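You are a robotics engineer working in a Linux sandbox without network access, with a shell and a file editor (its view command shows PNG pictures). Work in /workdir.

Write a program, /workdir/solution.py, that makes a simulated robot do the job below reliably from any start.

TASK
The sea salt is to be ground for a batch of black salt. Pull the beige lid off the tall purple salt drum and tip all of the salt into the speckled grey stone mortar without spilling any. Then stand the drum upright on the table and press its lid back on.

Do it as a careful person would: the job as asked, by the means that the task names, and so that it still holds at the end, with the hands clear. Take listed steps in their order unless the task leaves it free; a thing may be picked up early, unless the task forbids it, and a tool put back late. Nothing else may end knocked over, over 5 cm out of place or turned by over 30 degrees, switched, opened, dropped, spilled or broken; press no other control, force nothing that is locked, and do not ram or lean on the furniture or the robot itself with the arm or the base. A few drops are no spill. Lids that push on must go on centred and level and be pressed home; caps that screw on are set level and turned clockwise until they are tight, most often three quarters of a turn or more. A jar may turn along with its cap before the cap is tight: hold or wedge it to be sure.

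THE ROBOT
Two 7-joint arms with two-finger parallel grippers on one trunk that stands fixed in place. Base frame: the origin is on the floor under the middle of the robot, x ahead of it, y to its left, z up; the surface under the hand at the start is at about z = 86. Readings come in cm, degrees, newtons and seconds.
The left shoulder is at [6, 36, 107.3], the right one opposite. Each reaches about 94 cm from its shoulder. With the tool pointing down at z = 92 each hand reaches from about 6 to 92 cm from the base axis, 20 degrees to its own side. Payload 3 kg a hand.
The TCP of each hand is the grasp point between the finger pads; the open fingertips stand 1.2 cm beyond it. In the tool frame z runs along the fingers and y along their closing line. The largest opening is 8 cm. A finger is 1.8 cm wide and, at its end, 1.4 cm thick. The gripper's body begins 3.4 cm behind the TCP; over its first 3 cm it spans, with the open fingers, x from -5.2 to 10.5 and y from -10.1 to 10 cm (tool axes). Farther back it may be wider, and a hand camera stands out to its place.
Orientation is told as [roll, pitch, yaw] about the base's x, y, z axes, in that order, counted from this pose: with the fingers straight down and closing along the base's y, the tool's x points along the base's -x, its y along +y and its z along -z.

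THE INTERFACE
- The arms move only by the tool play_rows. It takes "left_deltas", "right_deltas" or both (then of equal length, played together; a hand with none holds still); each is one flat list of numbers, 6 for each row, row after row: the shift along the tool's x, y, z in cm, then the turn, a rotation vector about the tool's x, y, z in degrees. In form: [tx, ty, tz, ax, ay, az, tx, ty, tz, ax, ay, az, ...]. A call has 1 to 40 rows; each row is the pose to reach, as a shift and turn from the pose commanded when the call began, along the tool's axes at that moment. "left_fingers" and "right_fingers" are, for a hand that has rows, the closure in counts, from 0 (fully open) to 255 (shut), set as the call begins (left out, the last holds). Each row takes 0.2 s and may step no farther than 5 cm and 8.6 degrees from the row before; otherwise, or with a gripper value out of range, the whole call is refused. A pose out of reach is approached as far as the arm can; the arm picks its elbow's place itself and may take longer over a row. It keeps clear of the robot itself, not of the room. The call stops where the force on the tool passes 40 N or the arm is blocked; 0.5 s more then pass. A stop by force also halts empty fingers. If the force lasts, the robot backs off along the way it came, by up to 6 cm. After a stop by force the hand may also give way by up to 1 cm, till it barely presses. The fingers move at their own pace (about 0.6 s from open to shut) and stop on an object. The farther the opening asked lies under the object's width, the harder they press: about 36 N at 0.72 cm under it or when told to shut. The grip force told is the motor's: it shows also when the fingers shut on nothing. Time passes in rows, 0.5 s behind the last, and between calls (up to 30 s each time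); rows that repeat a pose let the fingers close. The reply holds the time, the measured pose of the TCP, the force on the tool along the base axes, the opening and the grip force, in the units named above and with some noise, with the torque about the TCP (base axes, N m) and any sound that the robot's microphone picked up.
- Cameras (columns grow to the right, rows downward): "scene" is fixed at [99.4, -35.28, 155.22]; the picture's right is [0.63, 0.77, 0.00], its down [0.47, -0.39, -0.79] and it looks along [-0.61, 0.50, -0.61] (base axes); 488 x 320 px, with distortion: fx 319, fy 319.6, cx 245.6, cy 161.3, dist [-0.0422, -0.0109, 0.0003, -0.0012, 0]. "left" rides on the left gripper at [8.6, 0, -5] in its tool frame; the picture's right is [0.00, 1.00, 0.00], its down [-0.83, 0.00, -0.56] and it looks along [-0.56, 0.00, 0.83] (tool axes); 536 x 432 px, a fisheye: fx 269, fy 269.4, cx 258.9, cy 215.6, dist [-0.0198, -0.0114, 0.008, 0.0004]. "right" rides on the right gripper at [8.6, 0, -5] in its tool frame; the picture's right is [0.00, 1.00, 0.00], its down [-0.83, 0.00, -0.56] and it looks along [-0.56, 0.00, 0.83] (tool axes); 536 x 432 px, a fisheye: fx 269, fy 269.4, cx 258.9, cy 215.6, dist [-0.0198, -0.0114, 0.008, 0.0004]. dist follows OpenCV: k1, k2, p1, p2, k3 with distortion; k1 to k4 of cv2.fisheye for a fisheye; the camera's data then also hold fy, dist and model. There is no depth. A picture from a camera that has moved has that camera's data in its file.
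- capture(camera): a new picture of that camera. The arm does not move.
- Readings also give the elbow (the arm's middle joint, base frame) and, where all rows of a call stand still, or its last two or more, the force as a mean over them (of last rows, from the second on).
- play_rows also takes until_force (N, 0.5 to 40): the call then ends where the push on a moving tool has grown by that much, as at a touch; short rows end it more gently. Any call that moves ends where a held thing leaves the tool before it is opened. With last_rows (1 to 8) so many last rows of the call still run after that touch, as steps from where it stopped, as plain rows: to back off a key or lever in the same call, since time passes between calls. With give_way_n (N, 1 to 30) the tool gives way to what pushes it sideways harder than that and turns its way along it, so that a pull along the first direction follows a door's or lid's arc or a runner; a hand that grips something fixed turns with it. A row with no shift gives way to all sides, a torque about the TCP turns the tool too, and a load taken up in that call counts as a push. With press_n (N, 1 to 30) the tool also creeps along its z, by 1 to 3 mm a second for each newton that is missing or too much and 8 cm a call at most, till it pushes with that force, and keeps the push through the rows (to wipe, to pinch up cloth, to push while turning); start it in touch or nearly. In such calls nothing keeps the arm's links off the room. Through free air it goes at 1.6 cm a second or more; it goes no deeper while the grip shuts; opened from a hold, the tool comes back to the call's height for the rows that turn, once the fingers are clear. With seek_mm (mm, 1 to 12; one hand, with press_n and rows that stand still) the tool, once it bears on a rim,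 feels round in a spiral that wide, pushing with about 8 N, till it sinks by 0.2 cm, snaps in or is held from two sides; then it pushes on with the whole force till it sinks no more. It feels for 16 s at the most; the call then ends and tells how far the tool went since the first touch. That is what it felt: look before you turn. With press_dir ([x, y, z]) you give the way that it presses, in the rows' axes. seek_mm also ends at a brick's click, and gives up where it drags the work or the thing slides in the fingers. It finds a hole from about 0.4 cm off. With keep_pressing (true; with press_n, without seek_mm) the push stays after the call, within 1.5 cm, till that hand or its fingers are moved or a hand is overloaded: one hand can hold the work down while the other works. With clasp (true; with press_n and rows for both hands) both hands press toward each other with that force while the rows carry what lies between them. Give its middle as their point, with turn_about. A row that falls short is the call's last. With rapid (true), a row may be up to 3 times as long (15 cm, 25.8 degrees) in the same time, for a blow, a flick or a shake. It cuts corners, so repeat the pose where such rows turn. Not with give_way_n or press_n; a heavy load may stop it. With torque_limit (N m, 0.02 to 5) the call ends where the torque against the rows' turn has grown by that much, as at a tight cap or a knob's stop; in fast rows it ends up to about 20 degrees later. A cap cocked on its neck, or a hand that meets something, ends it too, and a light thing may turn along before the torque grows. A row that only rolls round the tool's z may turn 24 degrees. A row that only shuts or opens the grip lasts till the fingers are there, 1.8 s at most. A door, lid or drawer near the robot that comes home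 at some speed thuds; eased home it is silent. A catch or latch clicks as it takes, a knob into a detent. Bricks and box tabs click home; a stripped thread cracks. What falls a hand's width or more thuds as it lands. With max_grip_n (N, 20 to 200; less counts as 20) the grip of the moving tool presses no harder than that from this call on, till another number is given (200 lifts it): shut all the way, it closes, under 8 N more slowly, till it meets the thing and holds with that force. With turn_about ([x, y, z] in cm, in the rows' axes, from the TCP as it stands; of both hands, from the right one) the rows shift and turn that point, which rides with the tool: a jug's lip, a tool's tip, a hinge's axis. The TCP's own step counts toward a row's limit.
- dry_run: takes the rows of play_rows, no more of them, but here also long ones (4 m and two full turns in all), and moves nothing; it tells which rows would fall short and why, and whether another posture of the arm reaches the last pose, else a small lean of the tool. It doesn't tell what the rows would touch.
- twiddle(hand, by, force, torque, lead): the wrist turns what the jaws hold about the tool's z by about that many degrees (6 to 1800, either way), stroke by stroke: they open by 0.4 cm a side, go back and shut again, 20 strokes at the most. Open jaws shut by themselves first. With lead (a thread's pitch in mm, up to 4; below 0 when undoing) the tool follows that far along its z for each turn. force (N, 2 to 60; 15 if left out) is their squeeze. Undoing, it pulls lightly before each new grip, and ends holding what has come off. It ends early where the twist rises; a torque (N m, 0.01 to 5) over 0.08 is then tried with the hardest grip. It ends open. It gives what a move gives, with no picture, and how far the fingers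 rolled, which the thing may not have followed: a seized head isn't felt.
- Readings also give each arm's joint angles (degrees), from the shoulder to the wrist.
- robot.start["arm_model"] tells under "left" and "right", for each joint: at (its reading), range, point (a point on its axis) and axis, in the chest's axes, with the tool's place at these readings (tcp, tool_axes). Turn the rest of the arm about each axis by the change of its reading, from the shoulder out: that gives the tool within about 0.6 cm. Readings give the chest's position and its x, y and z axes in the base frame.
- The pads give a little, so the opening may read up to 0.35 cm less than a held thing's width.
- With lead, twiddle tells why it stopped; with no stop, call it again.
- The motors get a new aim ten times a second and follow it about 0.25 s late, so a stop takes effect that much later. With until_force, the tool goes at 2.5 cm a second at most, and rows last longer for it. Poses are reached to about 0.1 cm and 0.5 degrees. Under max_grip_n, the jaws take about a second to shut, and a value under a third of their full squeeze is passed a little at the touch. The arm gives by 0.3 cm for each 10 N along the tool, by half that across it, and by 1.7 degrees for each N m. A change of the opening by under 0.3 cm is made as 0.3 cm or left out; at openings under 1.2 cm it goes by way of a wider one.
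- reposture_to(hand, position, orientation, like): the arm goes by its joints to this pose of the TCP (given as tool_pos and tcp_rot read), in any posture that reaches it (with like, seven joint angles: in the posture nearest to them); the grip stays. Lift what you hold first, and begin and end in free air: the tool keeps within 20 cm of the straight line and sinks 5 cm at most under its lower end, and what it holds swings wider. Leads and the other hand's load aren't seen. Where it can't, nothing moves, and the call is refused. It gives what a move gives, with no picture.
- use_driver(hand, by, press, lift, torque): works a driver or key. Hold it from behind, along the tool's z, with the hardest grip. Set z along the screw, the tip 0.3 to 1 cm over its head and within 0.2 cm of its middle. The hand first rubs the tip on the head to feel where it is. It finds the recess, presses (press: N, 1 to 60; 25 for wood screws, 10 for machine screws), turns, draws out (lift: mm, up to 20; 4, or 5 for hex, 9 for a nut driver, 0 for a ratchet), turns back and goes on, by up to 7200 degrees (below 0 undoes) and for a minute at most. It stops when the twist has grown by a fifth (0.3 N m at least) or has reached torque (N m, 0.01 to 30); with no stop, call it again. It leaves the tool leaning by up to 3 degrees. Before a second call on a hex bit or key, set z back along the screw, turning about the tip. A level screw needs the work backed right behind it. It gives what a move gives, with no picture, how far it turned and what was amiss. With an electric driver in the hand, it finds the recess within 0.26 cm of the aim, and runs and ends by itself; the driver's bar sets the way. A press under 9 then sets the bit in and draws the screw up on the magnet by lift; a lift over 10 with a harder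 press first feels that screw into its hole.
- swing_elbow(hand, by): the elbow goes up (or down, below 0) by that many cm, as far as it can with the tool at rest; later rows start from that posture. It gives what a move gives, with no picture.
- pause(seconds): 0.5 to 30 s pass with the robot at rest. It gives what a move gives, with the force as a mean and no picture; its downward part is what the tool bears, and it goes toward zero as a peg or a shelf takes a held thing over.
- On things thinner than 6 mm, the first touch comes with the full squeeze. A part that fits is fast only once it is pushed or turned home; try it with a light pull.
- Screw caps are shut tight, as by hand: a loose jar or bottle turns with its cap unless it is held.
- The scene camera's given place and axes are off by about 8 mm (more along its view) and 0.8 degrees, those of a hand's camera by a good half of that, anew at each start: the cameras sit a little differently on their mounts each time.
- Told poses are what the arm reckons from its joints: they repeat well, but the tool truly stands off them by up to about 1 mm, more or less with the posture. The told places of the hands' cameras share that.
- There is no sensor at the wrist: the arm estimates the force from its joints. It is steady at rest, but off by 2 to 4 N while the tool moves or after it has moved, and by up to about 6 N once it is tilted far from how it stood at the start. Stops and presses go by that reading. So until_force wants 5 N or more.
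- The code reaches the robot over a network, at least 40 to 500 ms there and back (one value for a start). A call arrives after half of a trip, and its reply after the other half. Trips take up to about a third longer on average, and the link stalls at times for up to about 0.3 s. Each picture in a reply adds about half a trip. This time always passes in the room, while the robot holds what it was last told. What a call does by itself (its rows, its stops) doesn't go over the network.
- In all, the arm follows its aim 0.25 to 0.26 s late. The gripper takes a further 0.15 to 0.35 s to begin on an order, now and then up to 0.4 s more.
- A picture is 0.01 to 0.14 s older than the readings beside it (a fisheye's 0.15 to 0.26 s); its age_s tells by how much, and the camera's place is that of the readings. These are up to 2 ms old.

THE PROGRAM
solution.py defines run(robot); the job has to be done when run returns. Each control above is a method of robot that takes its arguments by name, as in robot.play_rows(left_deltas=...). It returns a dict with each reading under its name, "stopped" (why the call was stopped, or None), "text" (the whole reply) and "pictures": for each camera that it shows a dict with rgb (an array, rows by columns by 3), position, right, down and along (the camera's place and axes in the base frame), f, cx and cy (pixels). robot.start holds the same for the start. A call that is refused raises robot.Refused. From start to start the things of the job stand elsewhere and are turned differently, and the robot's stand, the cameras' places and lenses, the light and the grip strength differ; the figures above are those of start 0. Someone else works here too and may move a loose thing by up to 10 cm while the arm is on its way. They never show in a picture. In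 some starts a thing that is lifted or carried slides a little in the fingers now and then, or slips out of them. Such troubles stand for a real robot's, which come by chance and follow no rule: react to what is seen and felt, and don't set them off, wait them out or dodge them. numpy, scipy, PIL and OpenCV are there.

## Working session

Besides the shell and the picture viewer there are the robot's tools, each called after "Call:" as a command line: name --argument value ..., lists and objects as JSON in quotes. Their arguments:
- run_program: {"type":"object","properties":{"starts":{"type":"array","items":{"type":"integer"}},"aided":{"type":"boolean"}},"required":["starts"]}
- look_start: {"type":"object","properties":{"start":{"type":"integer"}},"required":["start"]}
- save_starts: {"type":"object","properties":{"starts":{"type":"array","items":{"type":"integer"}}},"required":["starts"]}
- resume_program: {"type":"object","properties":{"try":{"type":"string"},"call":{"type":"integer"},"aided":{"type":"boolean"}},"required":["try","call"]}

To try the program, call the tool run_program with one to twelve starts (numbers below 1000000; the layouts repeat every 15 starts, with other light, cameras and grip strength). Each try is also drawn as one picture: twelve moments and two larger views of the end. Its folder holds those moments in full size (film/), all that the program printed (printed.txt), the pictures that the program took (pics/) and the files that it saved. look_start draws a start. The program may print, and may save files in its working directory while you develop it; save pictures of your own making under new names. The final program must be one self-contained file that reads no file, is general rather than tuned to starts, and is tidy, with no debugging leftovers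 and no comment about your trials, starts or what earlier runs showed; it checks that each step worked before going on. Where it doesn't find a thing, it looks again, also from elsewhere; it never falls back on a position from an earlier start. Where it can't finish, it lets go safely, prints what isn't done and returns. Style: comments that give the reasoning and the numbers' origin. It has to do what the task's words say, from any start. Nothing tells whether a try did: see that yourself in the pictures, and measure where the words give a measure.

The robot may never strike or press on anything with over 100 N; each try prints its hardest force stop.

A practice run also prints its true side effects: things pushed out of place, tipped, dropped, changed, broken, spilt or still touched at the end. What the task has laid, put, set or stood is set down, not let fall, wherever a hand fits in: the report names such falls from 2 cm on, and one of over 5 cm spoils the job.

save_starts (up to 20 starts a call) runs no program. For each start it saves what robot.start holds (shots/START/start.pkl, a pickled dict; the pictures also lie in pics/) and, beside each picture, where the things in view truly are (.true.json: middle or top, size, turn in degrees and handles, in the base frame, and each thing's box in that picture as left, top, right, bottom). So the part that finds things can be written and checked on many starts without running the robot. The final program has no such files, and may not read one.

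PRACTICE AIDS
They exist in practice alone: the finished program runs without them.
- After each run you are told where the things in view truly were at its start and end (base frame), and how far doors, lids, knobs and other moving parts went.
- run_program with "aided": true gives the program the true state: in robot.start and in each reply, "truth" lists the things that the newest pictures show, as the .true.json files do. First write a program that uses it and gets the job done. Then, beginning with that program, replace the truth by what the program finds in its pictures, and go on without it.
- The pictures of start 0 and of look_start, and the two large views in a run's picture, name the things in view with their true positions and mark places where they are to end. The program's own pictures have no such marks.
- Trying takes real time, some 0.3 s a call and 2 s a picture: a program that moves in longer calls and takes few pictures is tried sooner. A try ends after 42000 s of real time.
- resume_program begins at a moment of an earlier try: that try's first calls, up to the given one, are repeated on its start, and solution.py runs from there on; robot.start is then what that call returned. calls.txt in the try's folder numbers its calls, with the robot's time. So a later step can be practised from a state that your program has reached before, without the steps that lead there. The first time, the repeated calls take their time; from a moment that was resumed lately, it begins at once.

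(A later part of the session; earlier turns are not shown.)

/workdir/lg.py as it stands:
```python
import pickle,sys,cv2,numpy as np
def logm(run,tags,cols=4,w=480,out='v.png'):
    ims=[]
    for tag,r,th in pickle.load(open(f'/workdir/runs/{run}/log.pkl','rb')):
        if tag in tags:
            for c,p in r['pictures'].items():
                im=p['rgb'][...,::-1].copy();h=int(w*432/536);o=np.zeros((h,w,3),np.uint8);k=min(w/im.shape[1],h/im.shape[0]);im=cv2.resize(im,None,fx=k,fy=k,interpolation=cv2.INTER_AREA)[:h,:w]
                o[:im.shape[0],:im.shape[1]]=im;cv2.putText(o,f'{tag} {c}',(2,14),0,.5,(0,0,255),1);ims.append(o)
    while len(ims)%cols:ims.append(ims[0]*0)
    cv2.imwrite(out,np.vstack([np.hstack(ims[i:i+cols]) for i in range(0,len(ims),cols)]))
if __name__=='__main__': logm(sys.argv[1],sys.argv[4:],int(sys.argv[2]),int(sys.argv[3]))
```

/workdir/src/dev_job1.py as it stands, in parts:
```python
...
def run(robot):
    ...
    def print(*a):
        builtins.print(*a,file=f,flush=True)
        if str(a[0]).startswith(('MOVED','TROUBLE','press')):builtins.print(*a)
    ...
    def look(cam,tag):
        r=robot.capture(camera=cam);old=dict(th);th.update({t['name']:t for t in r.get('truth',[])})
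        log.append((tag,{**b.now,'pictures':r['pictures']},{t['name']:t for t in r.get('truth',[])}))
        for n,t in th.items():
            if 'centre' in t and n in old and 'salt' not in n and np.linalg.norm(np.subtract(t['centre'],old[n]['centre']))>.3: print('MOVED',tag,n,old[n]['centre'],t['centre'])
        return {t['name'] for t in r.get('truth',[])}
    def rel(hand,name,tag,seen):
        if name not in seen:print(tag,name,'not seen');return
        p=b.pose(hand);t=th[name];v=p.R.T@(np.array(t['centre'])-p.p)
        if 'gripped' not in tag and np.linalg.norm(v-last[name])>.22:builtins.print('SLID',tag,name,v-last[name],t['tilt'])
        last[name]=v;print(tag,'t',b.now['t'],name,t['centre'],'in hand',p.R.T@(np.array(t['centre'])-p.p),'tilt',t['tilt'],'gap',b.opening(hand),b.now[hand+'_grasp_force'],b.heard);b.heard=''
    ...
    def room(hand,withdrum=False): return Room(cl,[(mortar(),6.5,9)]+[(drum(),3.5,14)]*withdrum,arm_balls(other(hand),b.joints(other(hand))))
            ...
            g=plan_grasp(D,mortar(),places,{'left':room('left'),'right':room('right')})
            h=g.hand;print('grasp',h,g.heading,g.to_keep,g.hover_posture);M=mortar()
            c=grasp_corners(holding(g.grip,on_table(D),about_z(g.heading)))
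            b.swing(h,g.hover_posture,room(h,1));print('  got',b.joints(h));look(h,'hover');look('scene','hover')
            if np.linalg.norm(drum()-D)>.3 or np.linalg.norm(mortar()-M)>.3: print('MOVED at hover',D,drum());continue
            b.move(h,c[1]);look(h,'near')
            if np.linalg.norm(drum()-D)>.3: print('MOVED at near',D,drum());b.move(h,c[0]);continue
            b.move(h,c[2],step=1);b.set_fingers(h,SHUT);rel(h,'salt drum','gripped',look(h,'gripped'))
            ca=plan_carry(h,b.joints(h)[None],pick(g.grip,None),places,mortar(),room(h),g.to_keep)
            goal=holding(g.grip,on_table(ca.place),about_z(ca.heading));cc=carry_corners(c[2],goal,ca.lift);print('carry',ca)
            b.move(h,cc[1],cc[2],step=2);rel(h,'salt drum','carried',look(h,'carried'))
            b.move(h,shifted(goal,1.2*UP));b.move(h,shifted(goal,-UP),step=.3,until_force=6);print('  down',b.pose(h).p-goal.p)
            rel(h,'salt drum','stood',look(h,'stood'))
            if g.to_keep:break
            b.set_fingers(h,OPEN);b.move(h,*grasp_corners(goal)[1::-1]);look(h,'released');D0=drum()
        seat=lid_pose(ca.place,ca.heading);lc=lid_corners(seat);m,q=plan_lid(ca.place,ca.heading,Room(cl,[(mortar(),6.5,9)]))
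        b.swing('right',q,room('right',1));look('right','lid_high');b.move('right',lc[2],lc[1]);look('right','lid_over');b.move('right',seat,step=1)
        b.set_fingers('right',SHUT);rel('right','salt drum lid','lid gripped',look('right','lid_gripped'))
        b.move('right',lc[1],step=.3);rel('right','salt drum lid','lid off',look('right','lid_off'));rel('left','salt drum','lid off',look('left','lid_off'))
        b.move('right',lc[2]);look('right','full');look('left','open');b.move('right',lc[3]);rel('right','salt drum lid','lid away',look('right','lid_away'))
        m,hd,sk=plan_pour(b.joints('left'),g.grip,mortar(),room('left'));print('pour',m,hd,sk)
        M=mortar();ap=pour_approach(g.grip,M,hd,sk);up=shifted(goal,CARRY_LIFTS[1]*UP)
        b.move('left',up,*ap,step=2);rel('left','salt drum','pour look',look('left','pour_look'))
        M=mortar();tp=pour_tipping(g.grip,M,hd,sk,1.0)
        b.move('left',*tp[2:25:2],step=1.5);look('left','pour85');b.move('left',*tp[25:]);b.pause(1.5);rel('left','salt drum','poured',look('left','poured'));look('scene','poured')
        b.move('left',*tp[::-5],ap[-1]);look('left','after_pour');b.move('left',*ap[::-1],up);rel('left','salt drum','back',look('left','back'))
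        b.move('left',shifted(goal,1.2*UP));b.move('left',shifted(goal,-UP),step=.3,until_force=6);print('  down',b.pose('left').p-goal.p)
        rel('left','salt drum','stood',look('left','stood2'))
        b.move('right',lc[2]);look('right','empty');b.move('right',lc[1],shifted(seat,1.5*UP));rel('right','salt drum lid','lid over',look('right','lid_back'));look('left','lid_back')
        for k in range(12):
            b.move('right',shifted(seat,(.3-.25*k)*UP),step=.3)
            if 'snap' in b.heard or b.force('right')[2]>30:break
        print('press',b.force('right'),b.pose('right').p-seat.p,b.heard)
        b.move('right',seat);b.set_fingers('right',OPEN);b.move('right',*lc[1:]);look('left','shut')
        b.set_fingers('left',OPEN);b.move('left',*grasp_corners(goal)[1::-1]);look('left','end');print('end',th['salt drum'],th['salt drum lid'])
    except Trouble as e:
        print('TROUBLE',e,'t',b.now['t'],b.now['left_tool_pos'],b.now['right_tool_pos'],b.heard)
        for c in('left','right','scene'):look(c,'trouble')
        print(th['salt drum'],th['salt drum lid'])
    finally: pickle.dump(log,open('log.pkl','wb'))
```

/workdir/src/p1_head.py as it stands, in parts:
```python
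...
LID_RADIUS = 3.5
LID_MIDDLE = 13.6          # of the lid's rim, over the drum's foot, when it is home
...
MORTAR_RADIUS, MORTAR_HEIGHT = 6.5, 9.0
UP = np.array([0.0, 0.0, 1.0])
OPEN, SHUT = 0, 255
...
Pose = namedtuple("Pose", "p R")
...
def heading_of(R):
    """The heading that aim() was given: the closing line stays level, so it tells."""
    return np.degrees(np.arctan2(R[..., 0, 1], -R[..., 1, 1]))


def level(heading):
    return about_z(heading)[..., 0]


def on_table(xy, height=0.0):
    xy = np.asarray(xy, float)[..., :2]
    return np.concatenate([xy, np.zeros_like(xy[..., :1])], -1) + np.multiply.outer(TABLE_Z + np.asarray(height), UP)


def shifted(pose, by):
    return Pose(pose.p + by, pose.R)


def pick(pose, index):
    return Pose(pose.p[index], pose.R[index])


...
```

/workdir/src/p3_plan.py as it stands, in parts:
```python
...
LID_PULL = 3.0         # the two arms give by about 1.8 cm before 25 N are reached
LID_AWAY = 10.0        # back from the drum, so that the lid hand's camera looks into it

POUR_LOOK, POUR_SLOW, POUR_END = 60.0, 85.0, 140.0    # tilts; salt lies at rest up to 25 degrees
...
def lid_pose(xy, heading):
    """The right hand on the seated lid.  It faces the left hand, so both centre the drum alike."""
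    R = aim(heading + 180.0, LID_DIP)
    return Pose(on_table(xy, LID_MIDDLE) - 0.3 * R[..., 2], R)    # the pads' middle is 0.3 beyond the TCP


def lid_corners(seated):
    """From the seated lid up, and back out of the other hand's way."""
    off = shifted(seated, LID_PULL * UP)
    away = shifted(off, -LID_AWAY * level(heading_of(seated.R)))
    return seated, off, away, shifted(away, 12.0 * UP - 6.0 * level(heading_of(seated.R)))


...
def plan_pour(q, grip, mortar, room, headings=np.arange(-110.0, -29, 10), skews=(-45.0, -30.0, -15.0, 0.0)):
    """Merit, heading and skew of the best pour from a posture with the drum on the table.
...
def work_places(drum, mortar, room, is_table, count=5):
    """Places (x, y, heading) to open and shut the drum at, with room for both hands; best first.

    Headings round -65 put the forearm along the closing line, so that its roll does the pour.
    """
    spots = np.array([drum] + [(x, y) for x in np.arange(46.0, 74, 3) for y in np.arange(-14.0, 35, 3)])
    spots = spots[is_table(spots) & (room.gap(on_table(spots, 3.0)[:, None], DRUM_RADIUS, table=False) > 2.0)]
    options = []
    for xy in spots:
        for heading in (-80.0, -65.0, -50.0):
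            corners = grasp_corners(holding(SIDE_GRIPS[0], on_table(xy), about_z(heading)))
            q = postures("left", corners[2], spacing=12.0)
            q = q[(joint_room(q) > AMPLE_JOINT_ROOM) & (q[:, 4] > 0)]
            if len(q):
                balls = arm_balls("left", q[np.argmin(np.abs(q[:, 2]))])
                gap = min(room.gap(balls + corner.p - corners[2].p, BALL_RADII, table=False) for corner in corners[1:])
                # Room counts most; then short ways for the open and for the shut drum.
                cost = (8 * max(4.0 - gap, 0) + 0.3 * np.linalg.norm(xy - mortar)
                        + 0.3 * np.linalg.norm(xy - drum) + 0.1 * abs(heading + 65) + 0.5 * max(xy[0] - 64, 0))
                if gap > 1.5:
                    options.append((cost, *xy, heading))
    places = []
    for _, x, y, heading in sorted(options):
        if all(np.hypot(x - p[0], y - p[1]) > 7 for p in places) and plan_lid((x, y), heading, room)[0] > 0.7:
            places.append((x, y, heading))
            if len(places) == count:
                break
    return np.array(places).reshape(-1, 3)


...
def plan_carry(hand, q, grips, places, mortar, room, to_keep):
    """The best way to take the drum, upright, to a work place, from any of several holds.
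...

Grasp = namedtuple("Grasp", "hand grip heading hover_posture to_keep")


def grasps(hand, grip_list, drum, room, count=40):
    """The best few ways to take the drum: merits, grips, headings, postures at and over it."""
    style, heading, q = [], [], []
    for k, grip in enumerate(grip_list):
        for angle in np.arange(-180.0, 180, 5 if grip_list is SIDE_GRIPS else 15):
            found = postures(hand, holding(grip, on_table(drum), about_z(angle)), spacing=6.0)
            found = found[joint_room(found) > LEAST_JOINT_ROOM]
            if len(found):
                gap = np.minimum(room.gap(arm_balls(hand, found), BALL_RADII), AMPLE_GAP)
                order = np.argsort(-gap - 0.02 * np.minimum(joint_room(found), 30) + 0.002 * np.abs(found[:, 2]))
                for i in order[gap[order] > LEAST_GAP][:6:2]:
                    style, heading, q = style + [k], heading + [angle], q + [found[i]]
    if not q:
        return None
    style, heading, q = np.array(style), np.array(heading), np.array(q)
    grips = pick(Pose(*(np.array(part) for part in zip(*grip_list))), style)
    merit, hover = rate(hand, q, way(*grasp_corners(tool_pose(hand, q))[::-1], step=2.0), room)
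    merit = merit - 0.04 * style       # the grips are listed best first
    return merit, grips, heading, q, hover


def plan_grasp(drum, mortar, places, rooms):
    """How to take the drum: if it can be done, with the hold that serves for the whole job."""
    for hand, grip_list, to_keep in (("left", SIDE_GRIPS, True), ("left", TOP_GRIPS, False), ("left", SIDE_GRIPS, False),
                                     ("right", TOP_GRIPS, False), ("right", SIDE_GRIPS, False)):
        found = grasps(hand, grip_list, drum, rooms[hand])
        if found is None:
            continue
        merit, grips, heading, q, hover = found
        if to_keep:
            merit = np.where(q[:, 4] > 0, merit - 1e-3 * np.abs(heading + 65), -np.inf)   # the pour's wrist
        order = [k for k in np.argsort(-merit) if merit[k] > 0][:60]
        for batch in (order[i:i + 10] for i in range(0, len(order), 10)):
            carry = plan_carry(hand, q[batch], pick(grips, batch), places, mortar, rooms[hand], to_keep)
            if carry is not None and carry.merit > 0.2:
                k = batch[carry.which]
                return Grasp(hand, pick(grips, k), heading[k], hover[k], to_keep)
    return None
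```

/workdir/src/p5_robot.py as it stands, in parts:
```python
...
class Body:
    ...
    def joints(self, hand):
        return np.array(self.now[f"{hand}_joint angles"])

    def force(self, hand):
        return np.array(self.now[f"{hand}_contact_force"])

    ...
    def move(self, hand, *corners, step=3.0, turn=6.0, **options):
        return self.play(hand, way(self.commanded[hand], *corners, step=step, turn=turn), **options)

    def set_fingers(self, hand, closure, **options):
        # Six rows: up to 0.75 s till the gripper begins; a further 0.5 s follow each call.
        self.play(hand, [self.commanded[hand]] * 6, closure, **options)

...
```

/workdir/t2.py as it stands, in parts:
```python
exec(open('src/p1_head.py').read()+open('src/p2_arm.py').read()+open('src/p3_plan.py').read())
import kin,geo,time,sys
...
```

View /workdir/v.png

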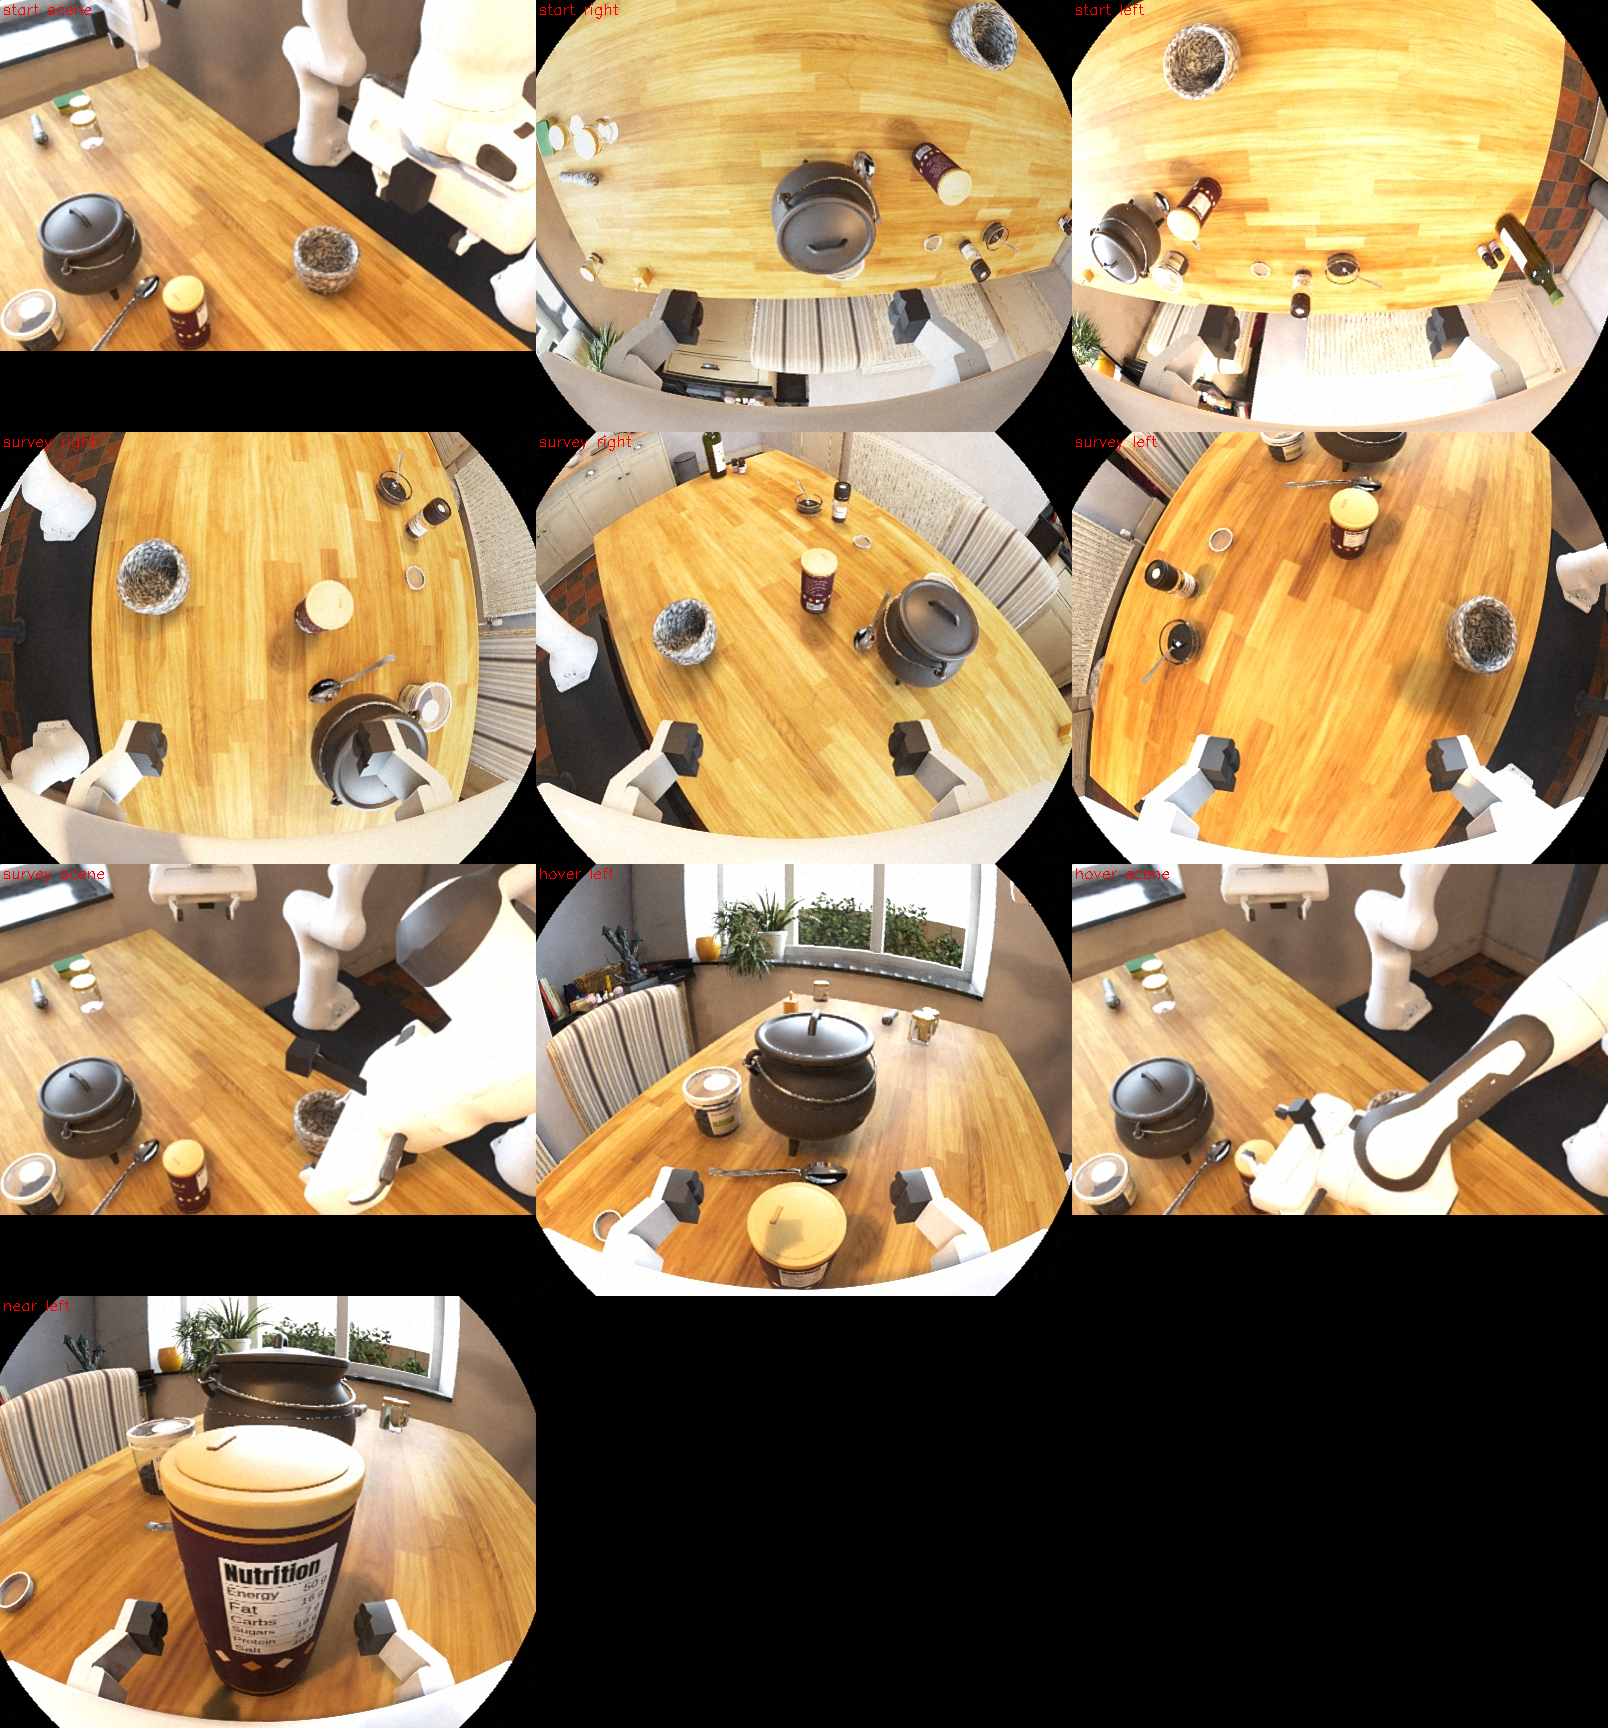

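```bash
cd /workdir; python3 lg.py 007_start3 4 480 gripped lid_high lid_over lid_gripped lid_off full open lid_away pour_look pour85 stood2 empty lid_back shut
```

```text
(no output)
```

View /workdir/v.png

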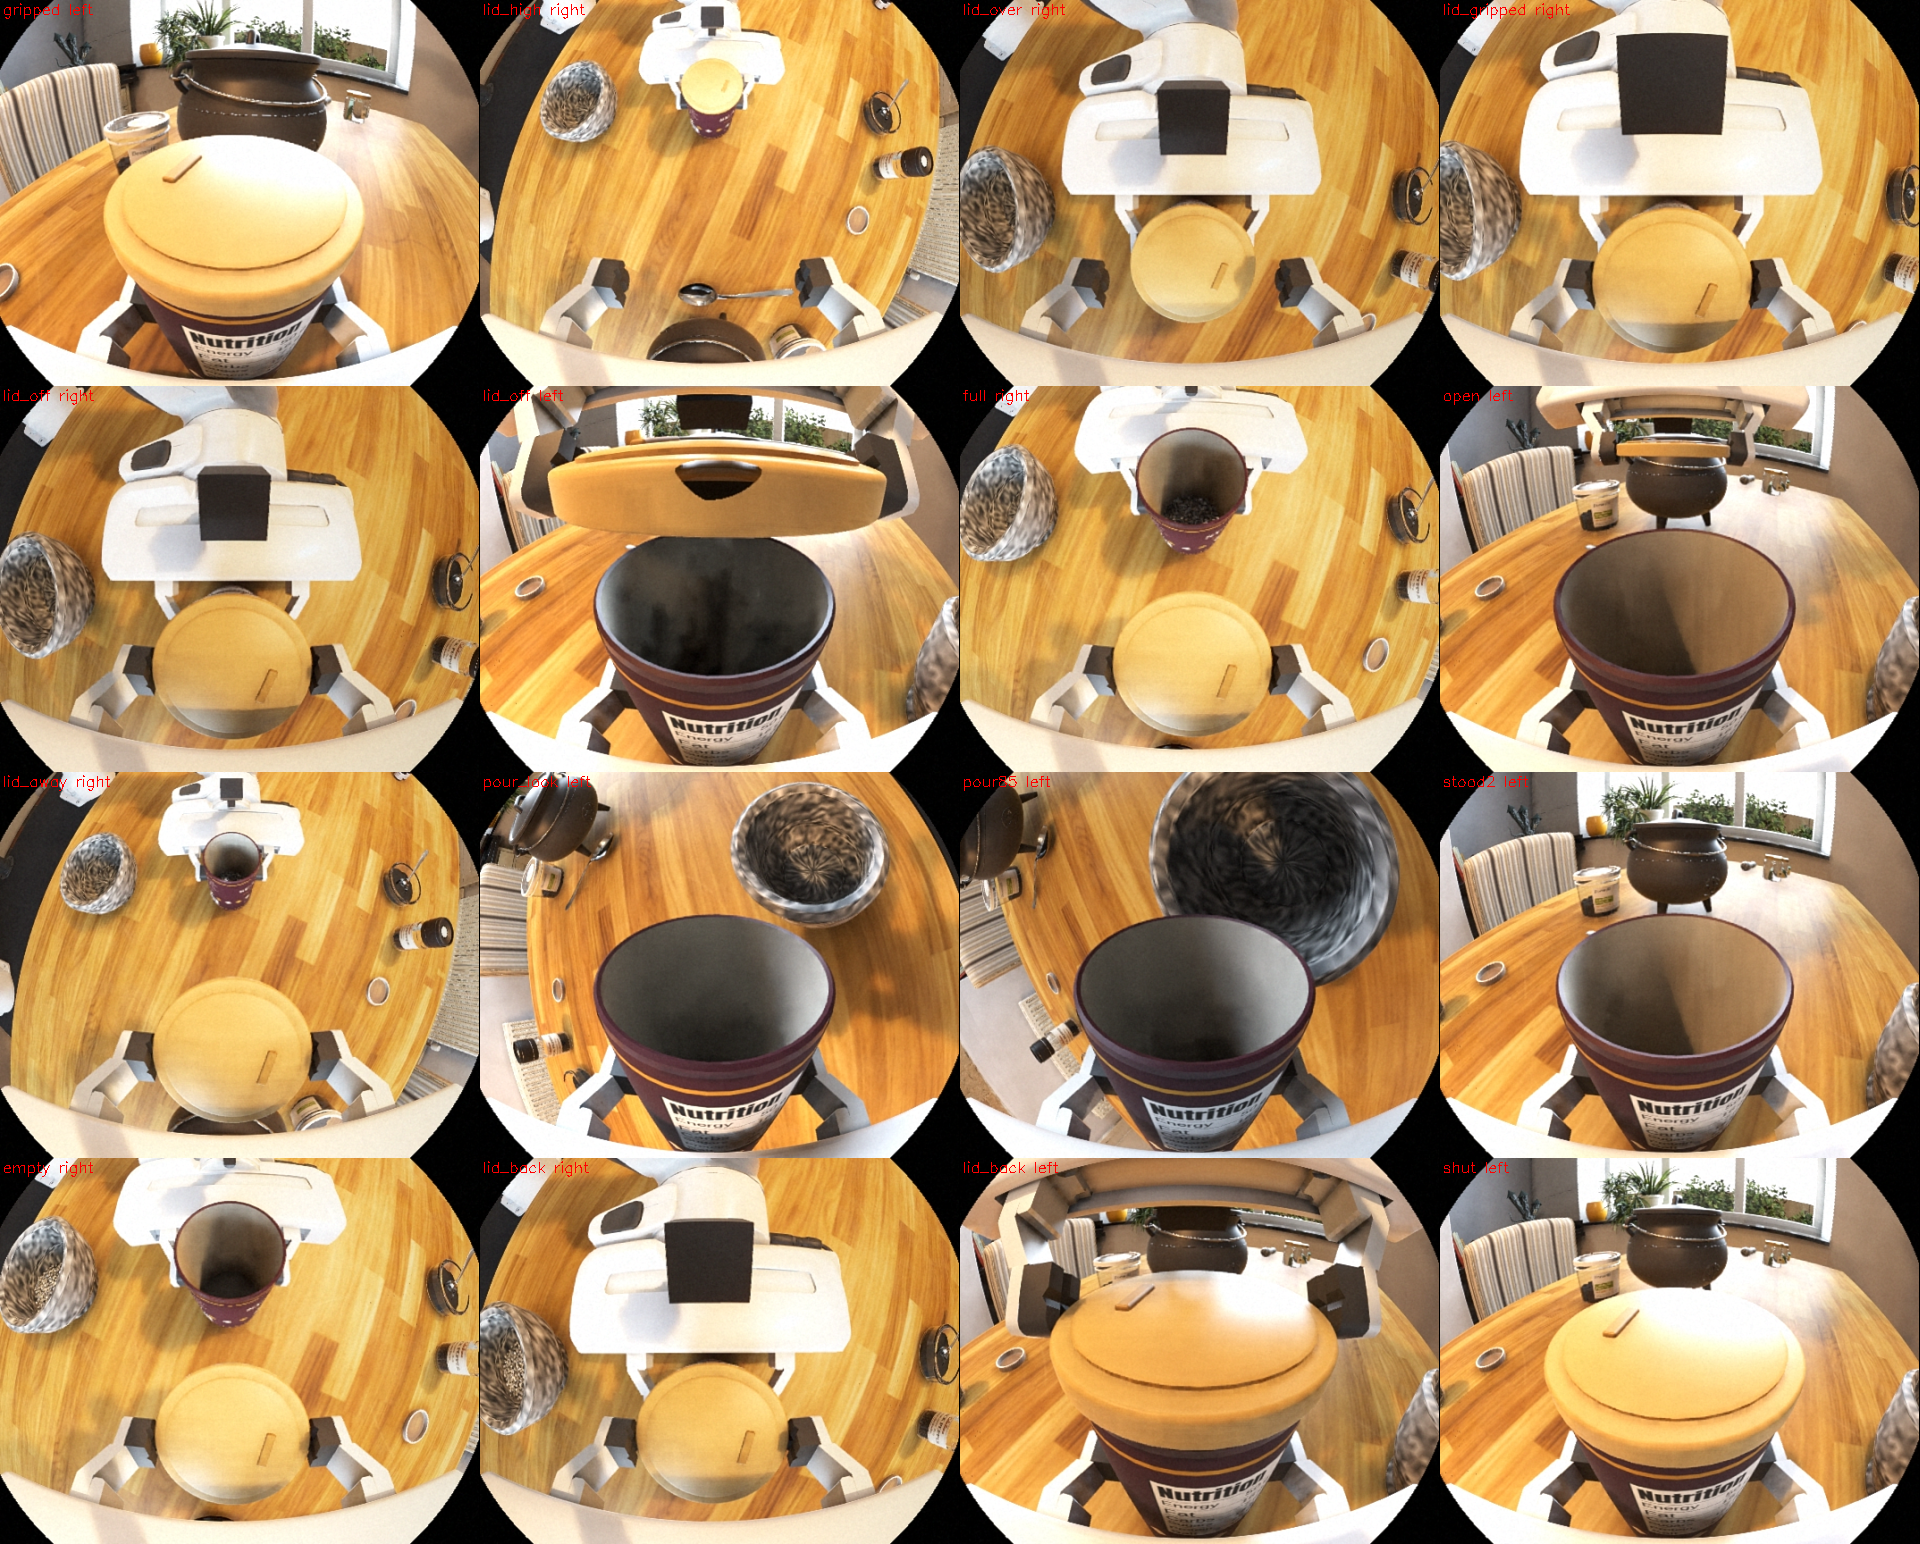

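```bash
cd /workdir/src; python3 - <<'E'
s=open('p3_plan.py').read()
s=s.replace('''LID_AWAY = 10.0        # back from the drum, so that the lid hand's camera looks into it
''','''LID_PEEK = 7.3         # back from the drum: the lid hand's camera is over its wall and sees all its bottom
LID_AWAY = 14.0        # from here on the drum can be lifted past the lid
''')
s=s.replace('''    return Pose(on_table(xy, LID_MIDDLE) - 0.3 * R[..., 2], R)    # the pads' middle is 0.3 beyond the TCP
''','''    # The pads' middle is 0.3 beyond the TCP.  The rim goes 0.45 over it, so it has room to slide down.
    return Pose(on_table(xy, LID_MIDDLE - 0.45) - 0.3 * R[..., 2], R)
''')
s=s.replace('''    away = shifted(off, -LID_AWAY * level(heading_of(seated.R)))
    return seated, off, away, shifted(away, 12.0 * UP - 6.0 * level(heading_of(seated.R)))
''','''    back = -level(heading_of(seated.R))
    return (seated, off, shifted(off, LID_PEEK * back), shifted(off, LID_AWAY * back),
            shifted(off, (LID_AWAY + 3.0) * back + 12.0 * UP))
''')
s=s.replace('''                cost = (8 * max(4.0 - gap, 0) + 0.3''','''                lid_way = xy + np.outer(np.linspace(0, LID_AWAY, 8), level(heading)[:2])
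                over_mortar = max(MORTAR_RADIUS + 2 * LID_RADIUS - np.linalg.norm(lid_way - mortar, axis=1).min(), 0)
                cost = (8 * max(4.0 - gap, 0) + 3 * over_mortar + 0.3''')
s=s.replace('"hand grip heading hover_posture to_keep")','"hand grip heading hover_posture to_keep carry")').replace("hover[k], to_keep)","hover[k], to_keep, carry)").replace(", count=40","")
open('p3_plan.py','w').write(s)
s=open('dev_job1.py').read()
s=s.replace("ca=plan_carry(h,b.joints(h)[None],pick(g.grip,None),places,mortar(),room(h),g.to_keep)","ca=g.carry")
s=s.replace("b.move('right',lc[2],lc[1]);look('right','lid_over')","b.move('right',lc[3],lc[1]);look('right','lid_over')")
s=s.replace("b.move('right',lc[2]);look('right','full');look('left','open');b.move('right',lc[3]);","b.move('right',lc[2]);rel('right','salt drum lid','full',look('right','full'));look('left','open');b.move('right',lc[3]);")
s=s.replace("        m,hd,sk=plan_pour(b.joints('left'),g.grip,mortar(),room('left'));print('pour',m,hd,sk)\n","""        m,hd,sk=plan_pour(b.joints('left'),g.grip,mortar(),room('left'));print('pour',m,hd,sk);high=m<.6
        if high:
            b.move('right',lc[4]);m,hd,sk=plan_pour(b.joints('left'),g.grip,mortar(),room('left'));print('pour high',m,hd,sk)
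""")
a=s.index("        b.move('right',lc[2]);look('right','empty')");e=s.index("        print('press'")
s=s[:a]+"""        b.set_fingers('left',OPEN);look('left','loose');b.set_fingers('left',SHUT);look('left','regripped')
        if high:b.move('right',lc[3])
        b.move('right',lc[2]);rel('right','salt drum lid','empty',look('right','empty'));look('left','empty')
        d=np.r_[drum()-th['salt drum lid']['centre'][:2],99.55-th['salt drum lid']['centre'][2]];seat=shifted(b.commanded['right'],d)
        b.move('right',shifted(seat,2.5*UP),shifted(seat,1.5*UP));rel('right','salt drum lid','lid over',look('right','lid_back'));look('left','lid_back')
        for k in range(12):
            b.move('right',shifted(seat,(.3-.25*k)*UP),step=.3)
            if 'snap' in b.heard or b.force('right')[2]>30:break
"""+s[e:]
s=s.replace("b.move('right',*lc[1:]);look('left','shut')","b.move('right',*lc[1:3]);look('right','shut');b.move('right',*lc[3:]);look('left','shut')")
open('dev_job1.py','w').write(s)
E
cat p1_head.py p2_arm.py p3_plan.py p5_robot.py dev_job1.py > ../solution.py; python3 -c "import ast;ast.parse(open('../solution.py').read())"
```

```text
(no output)
```

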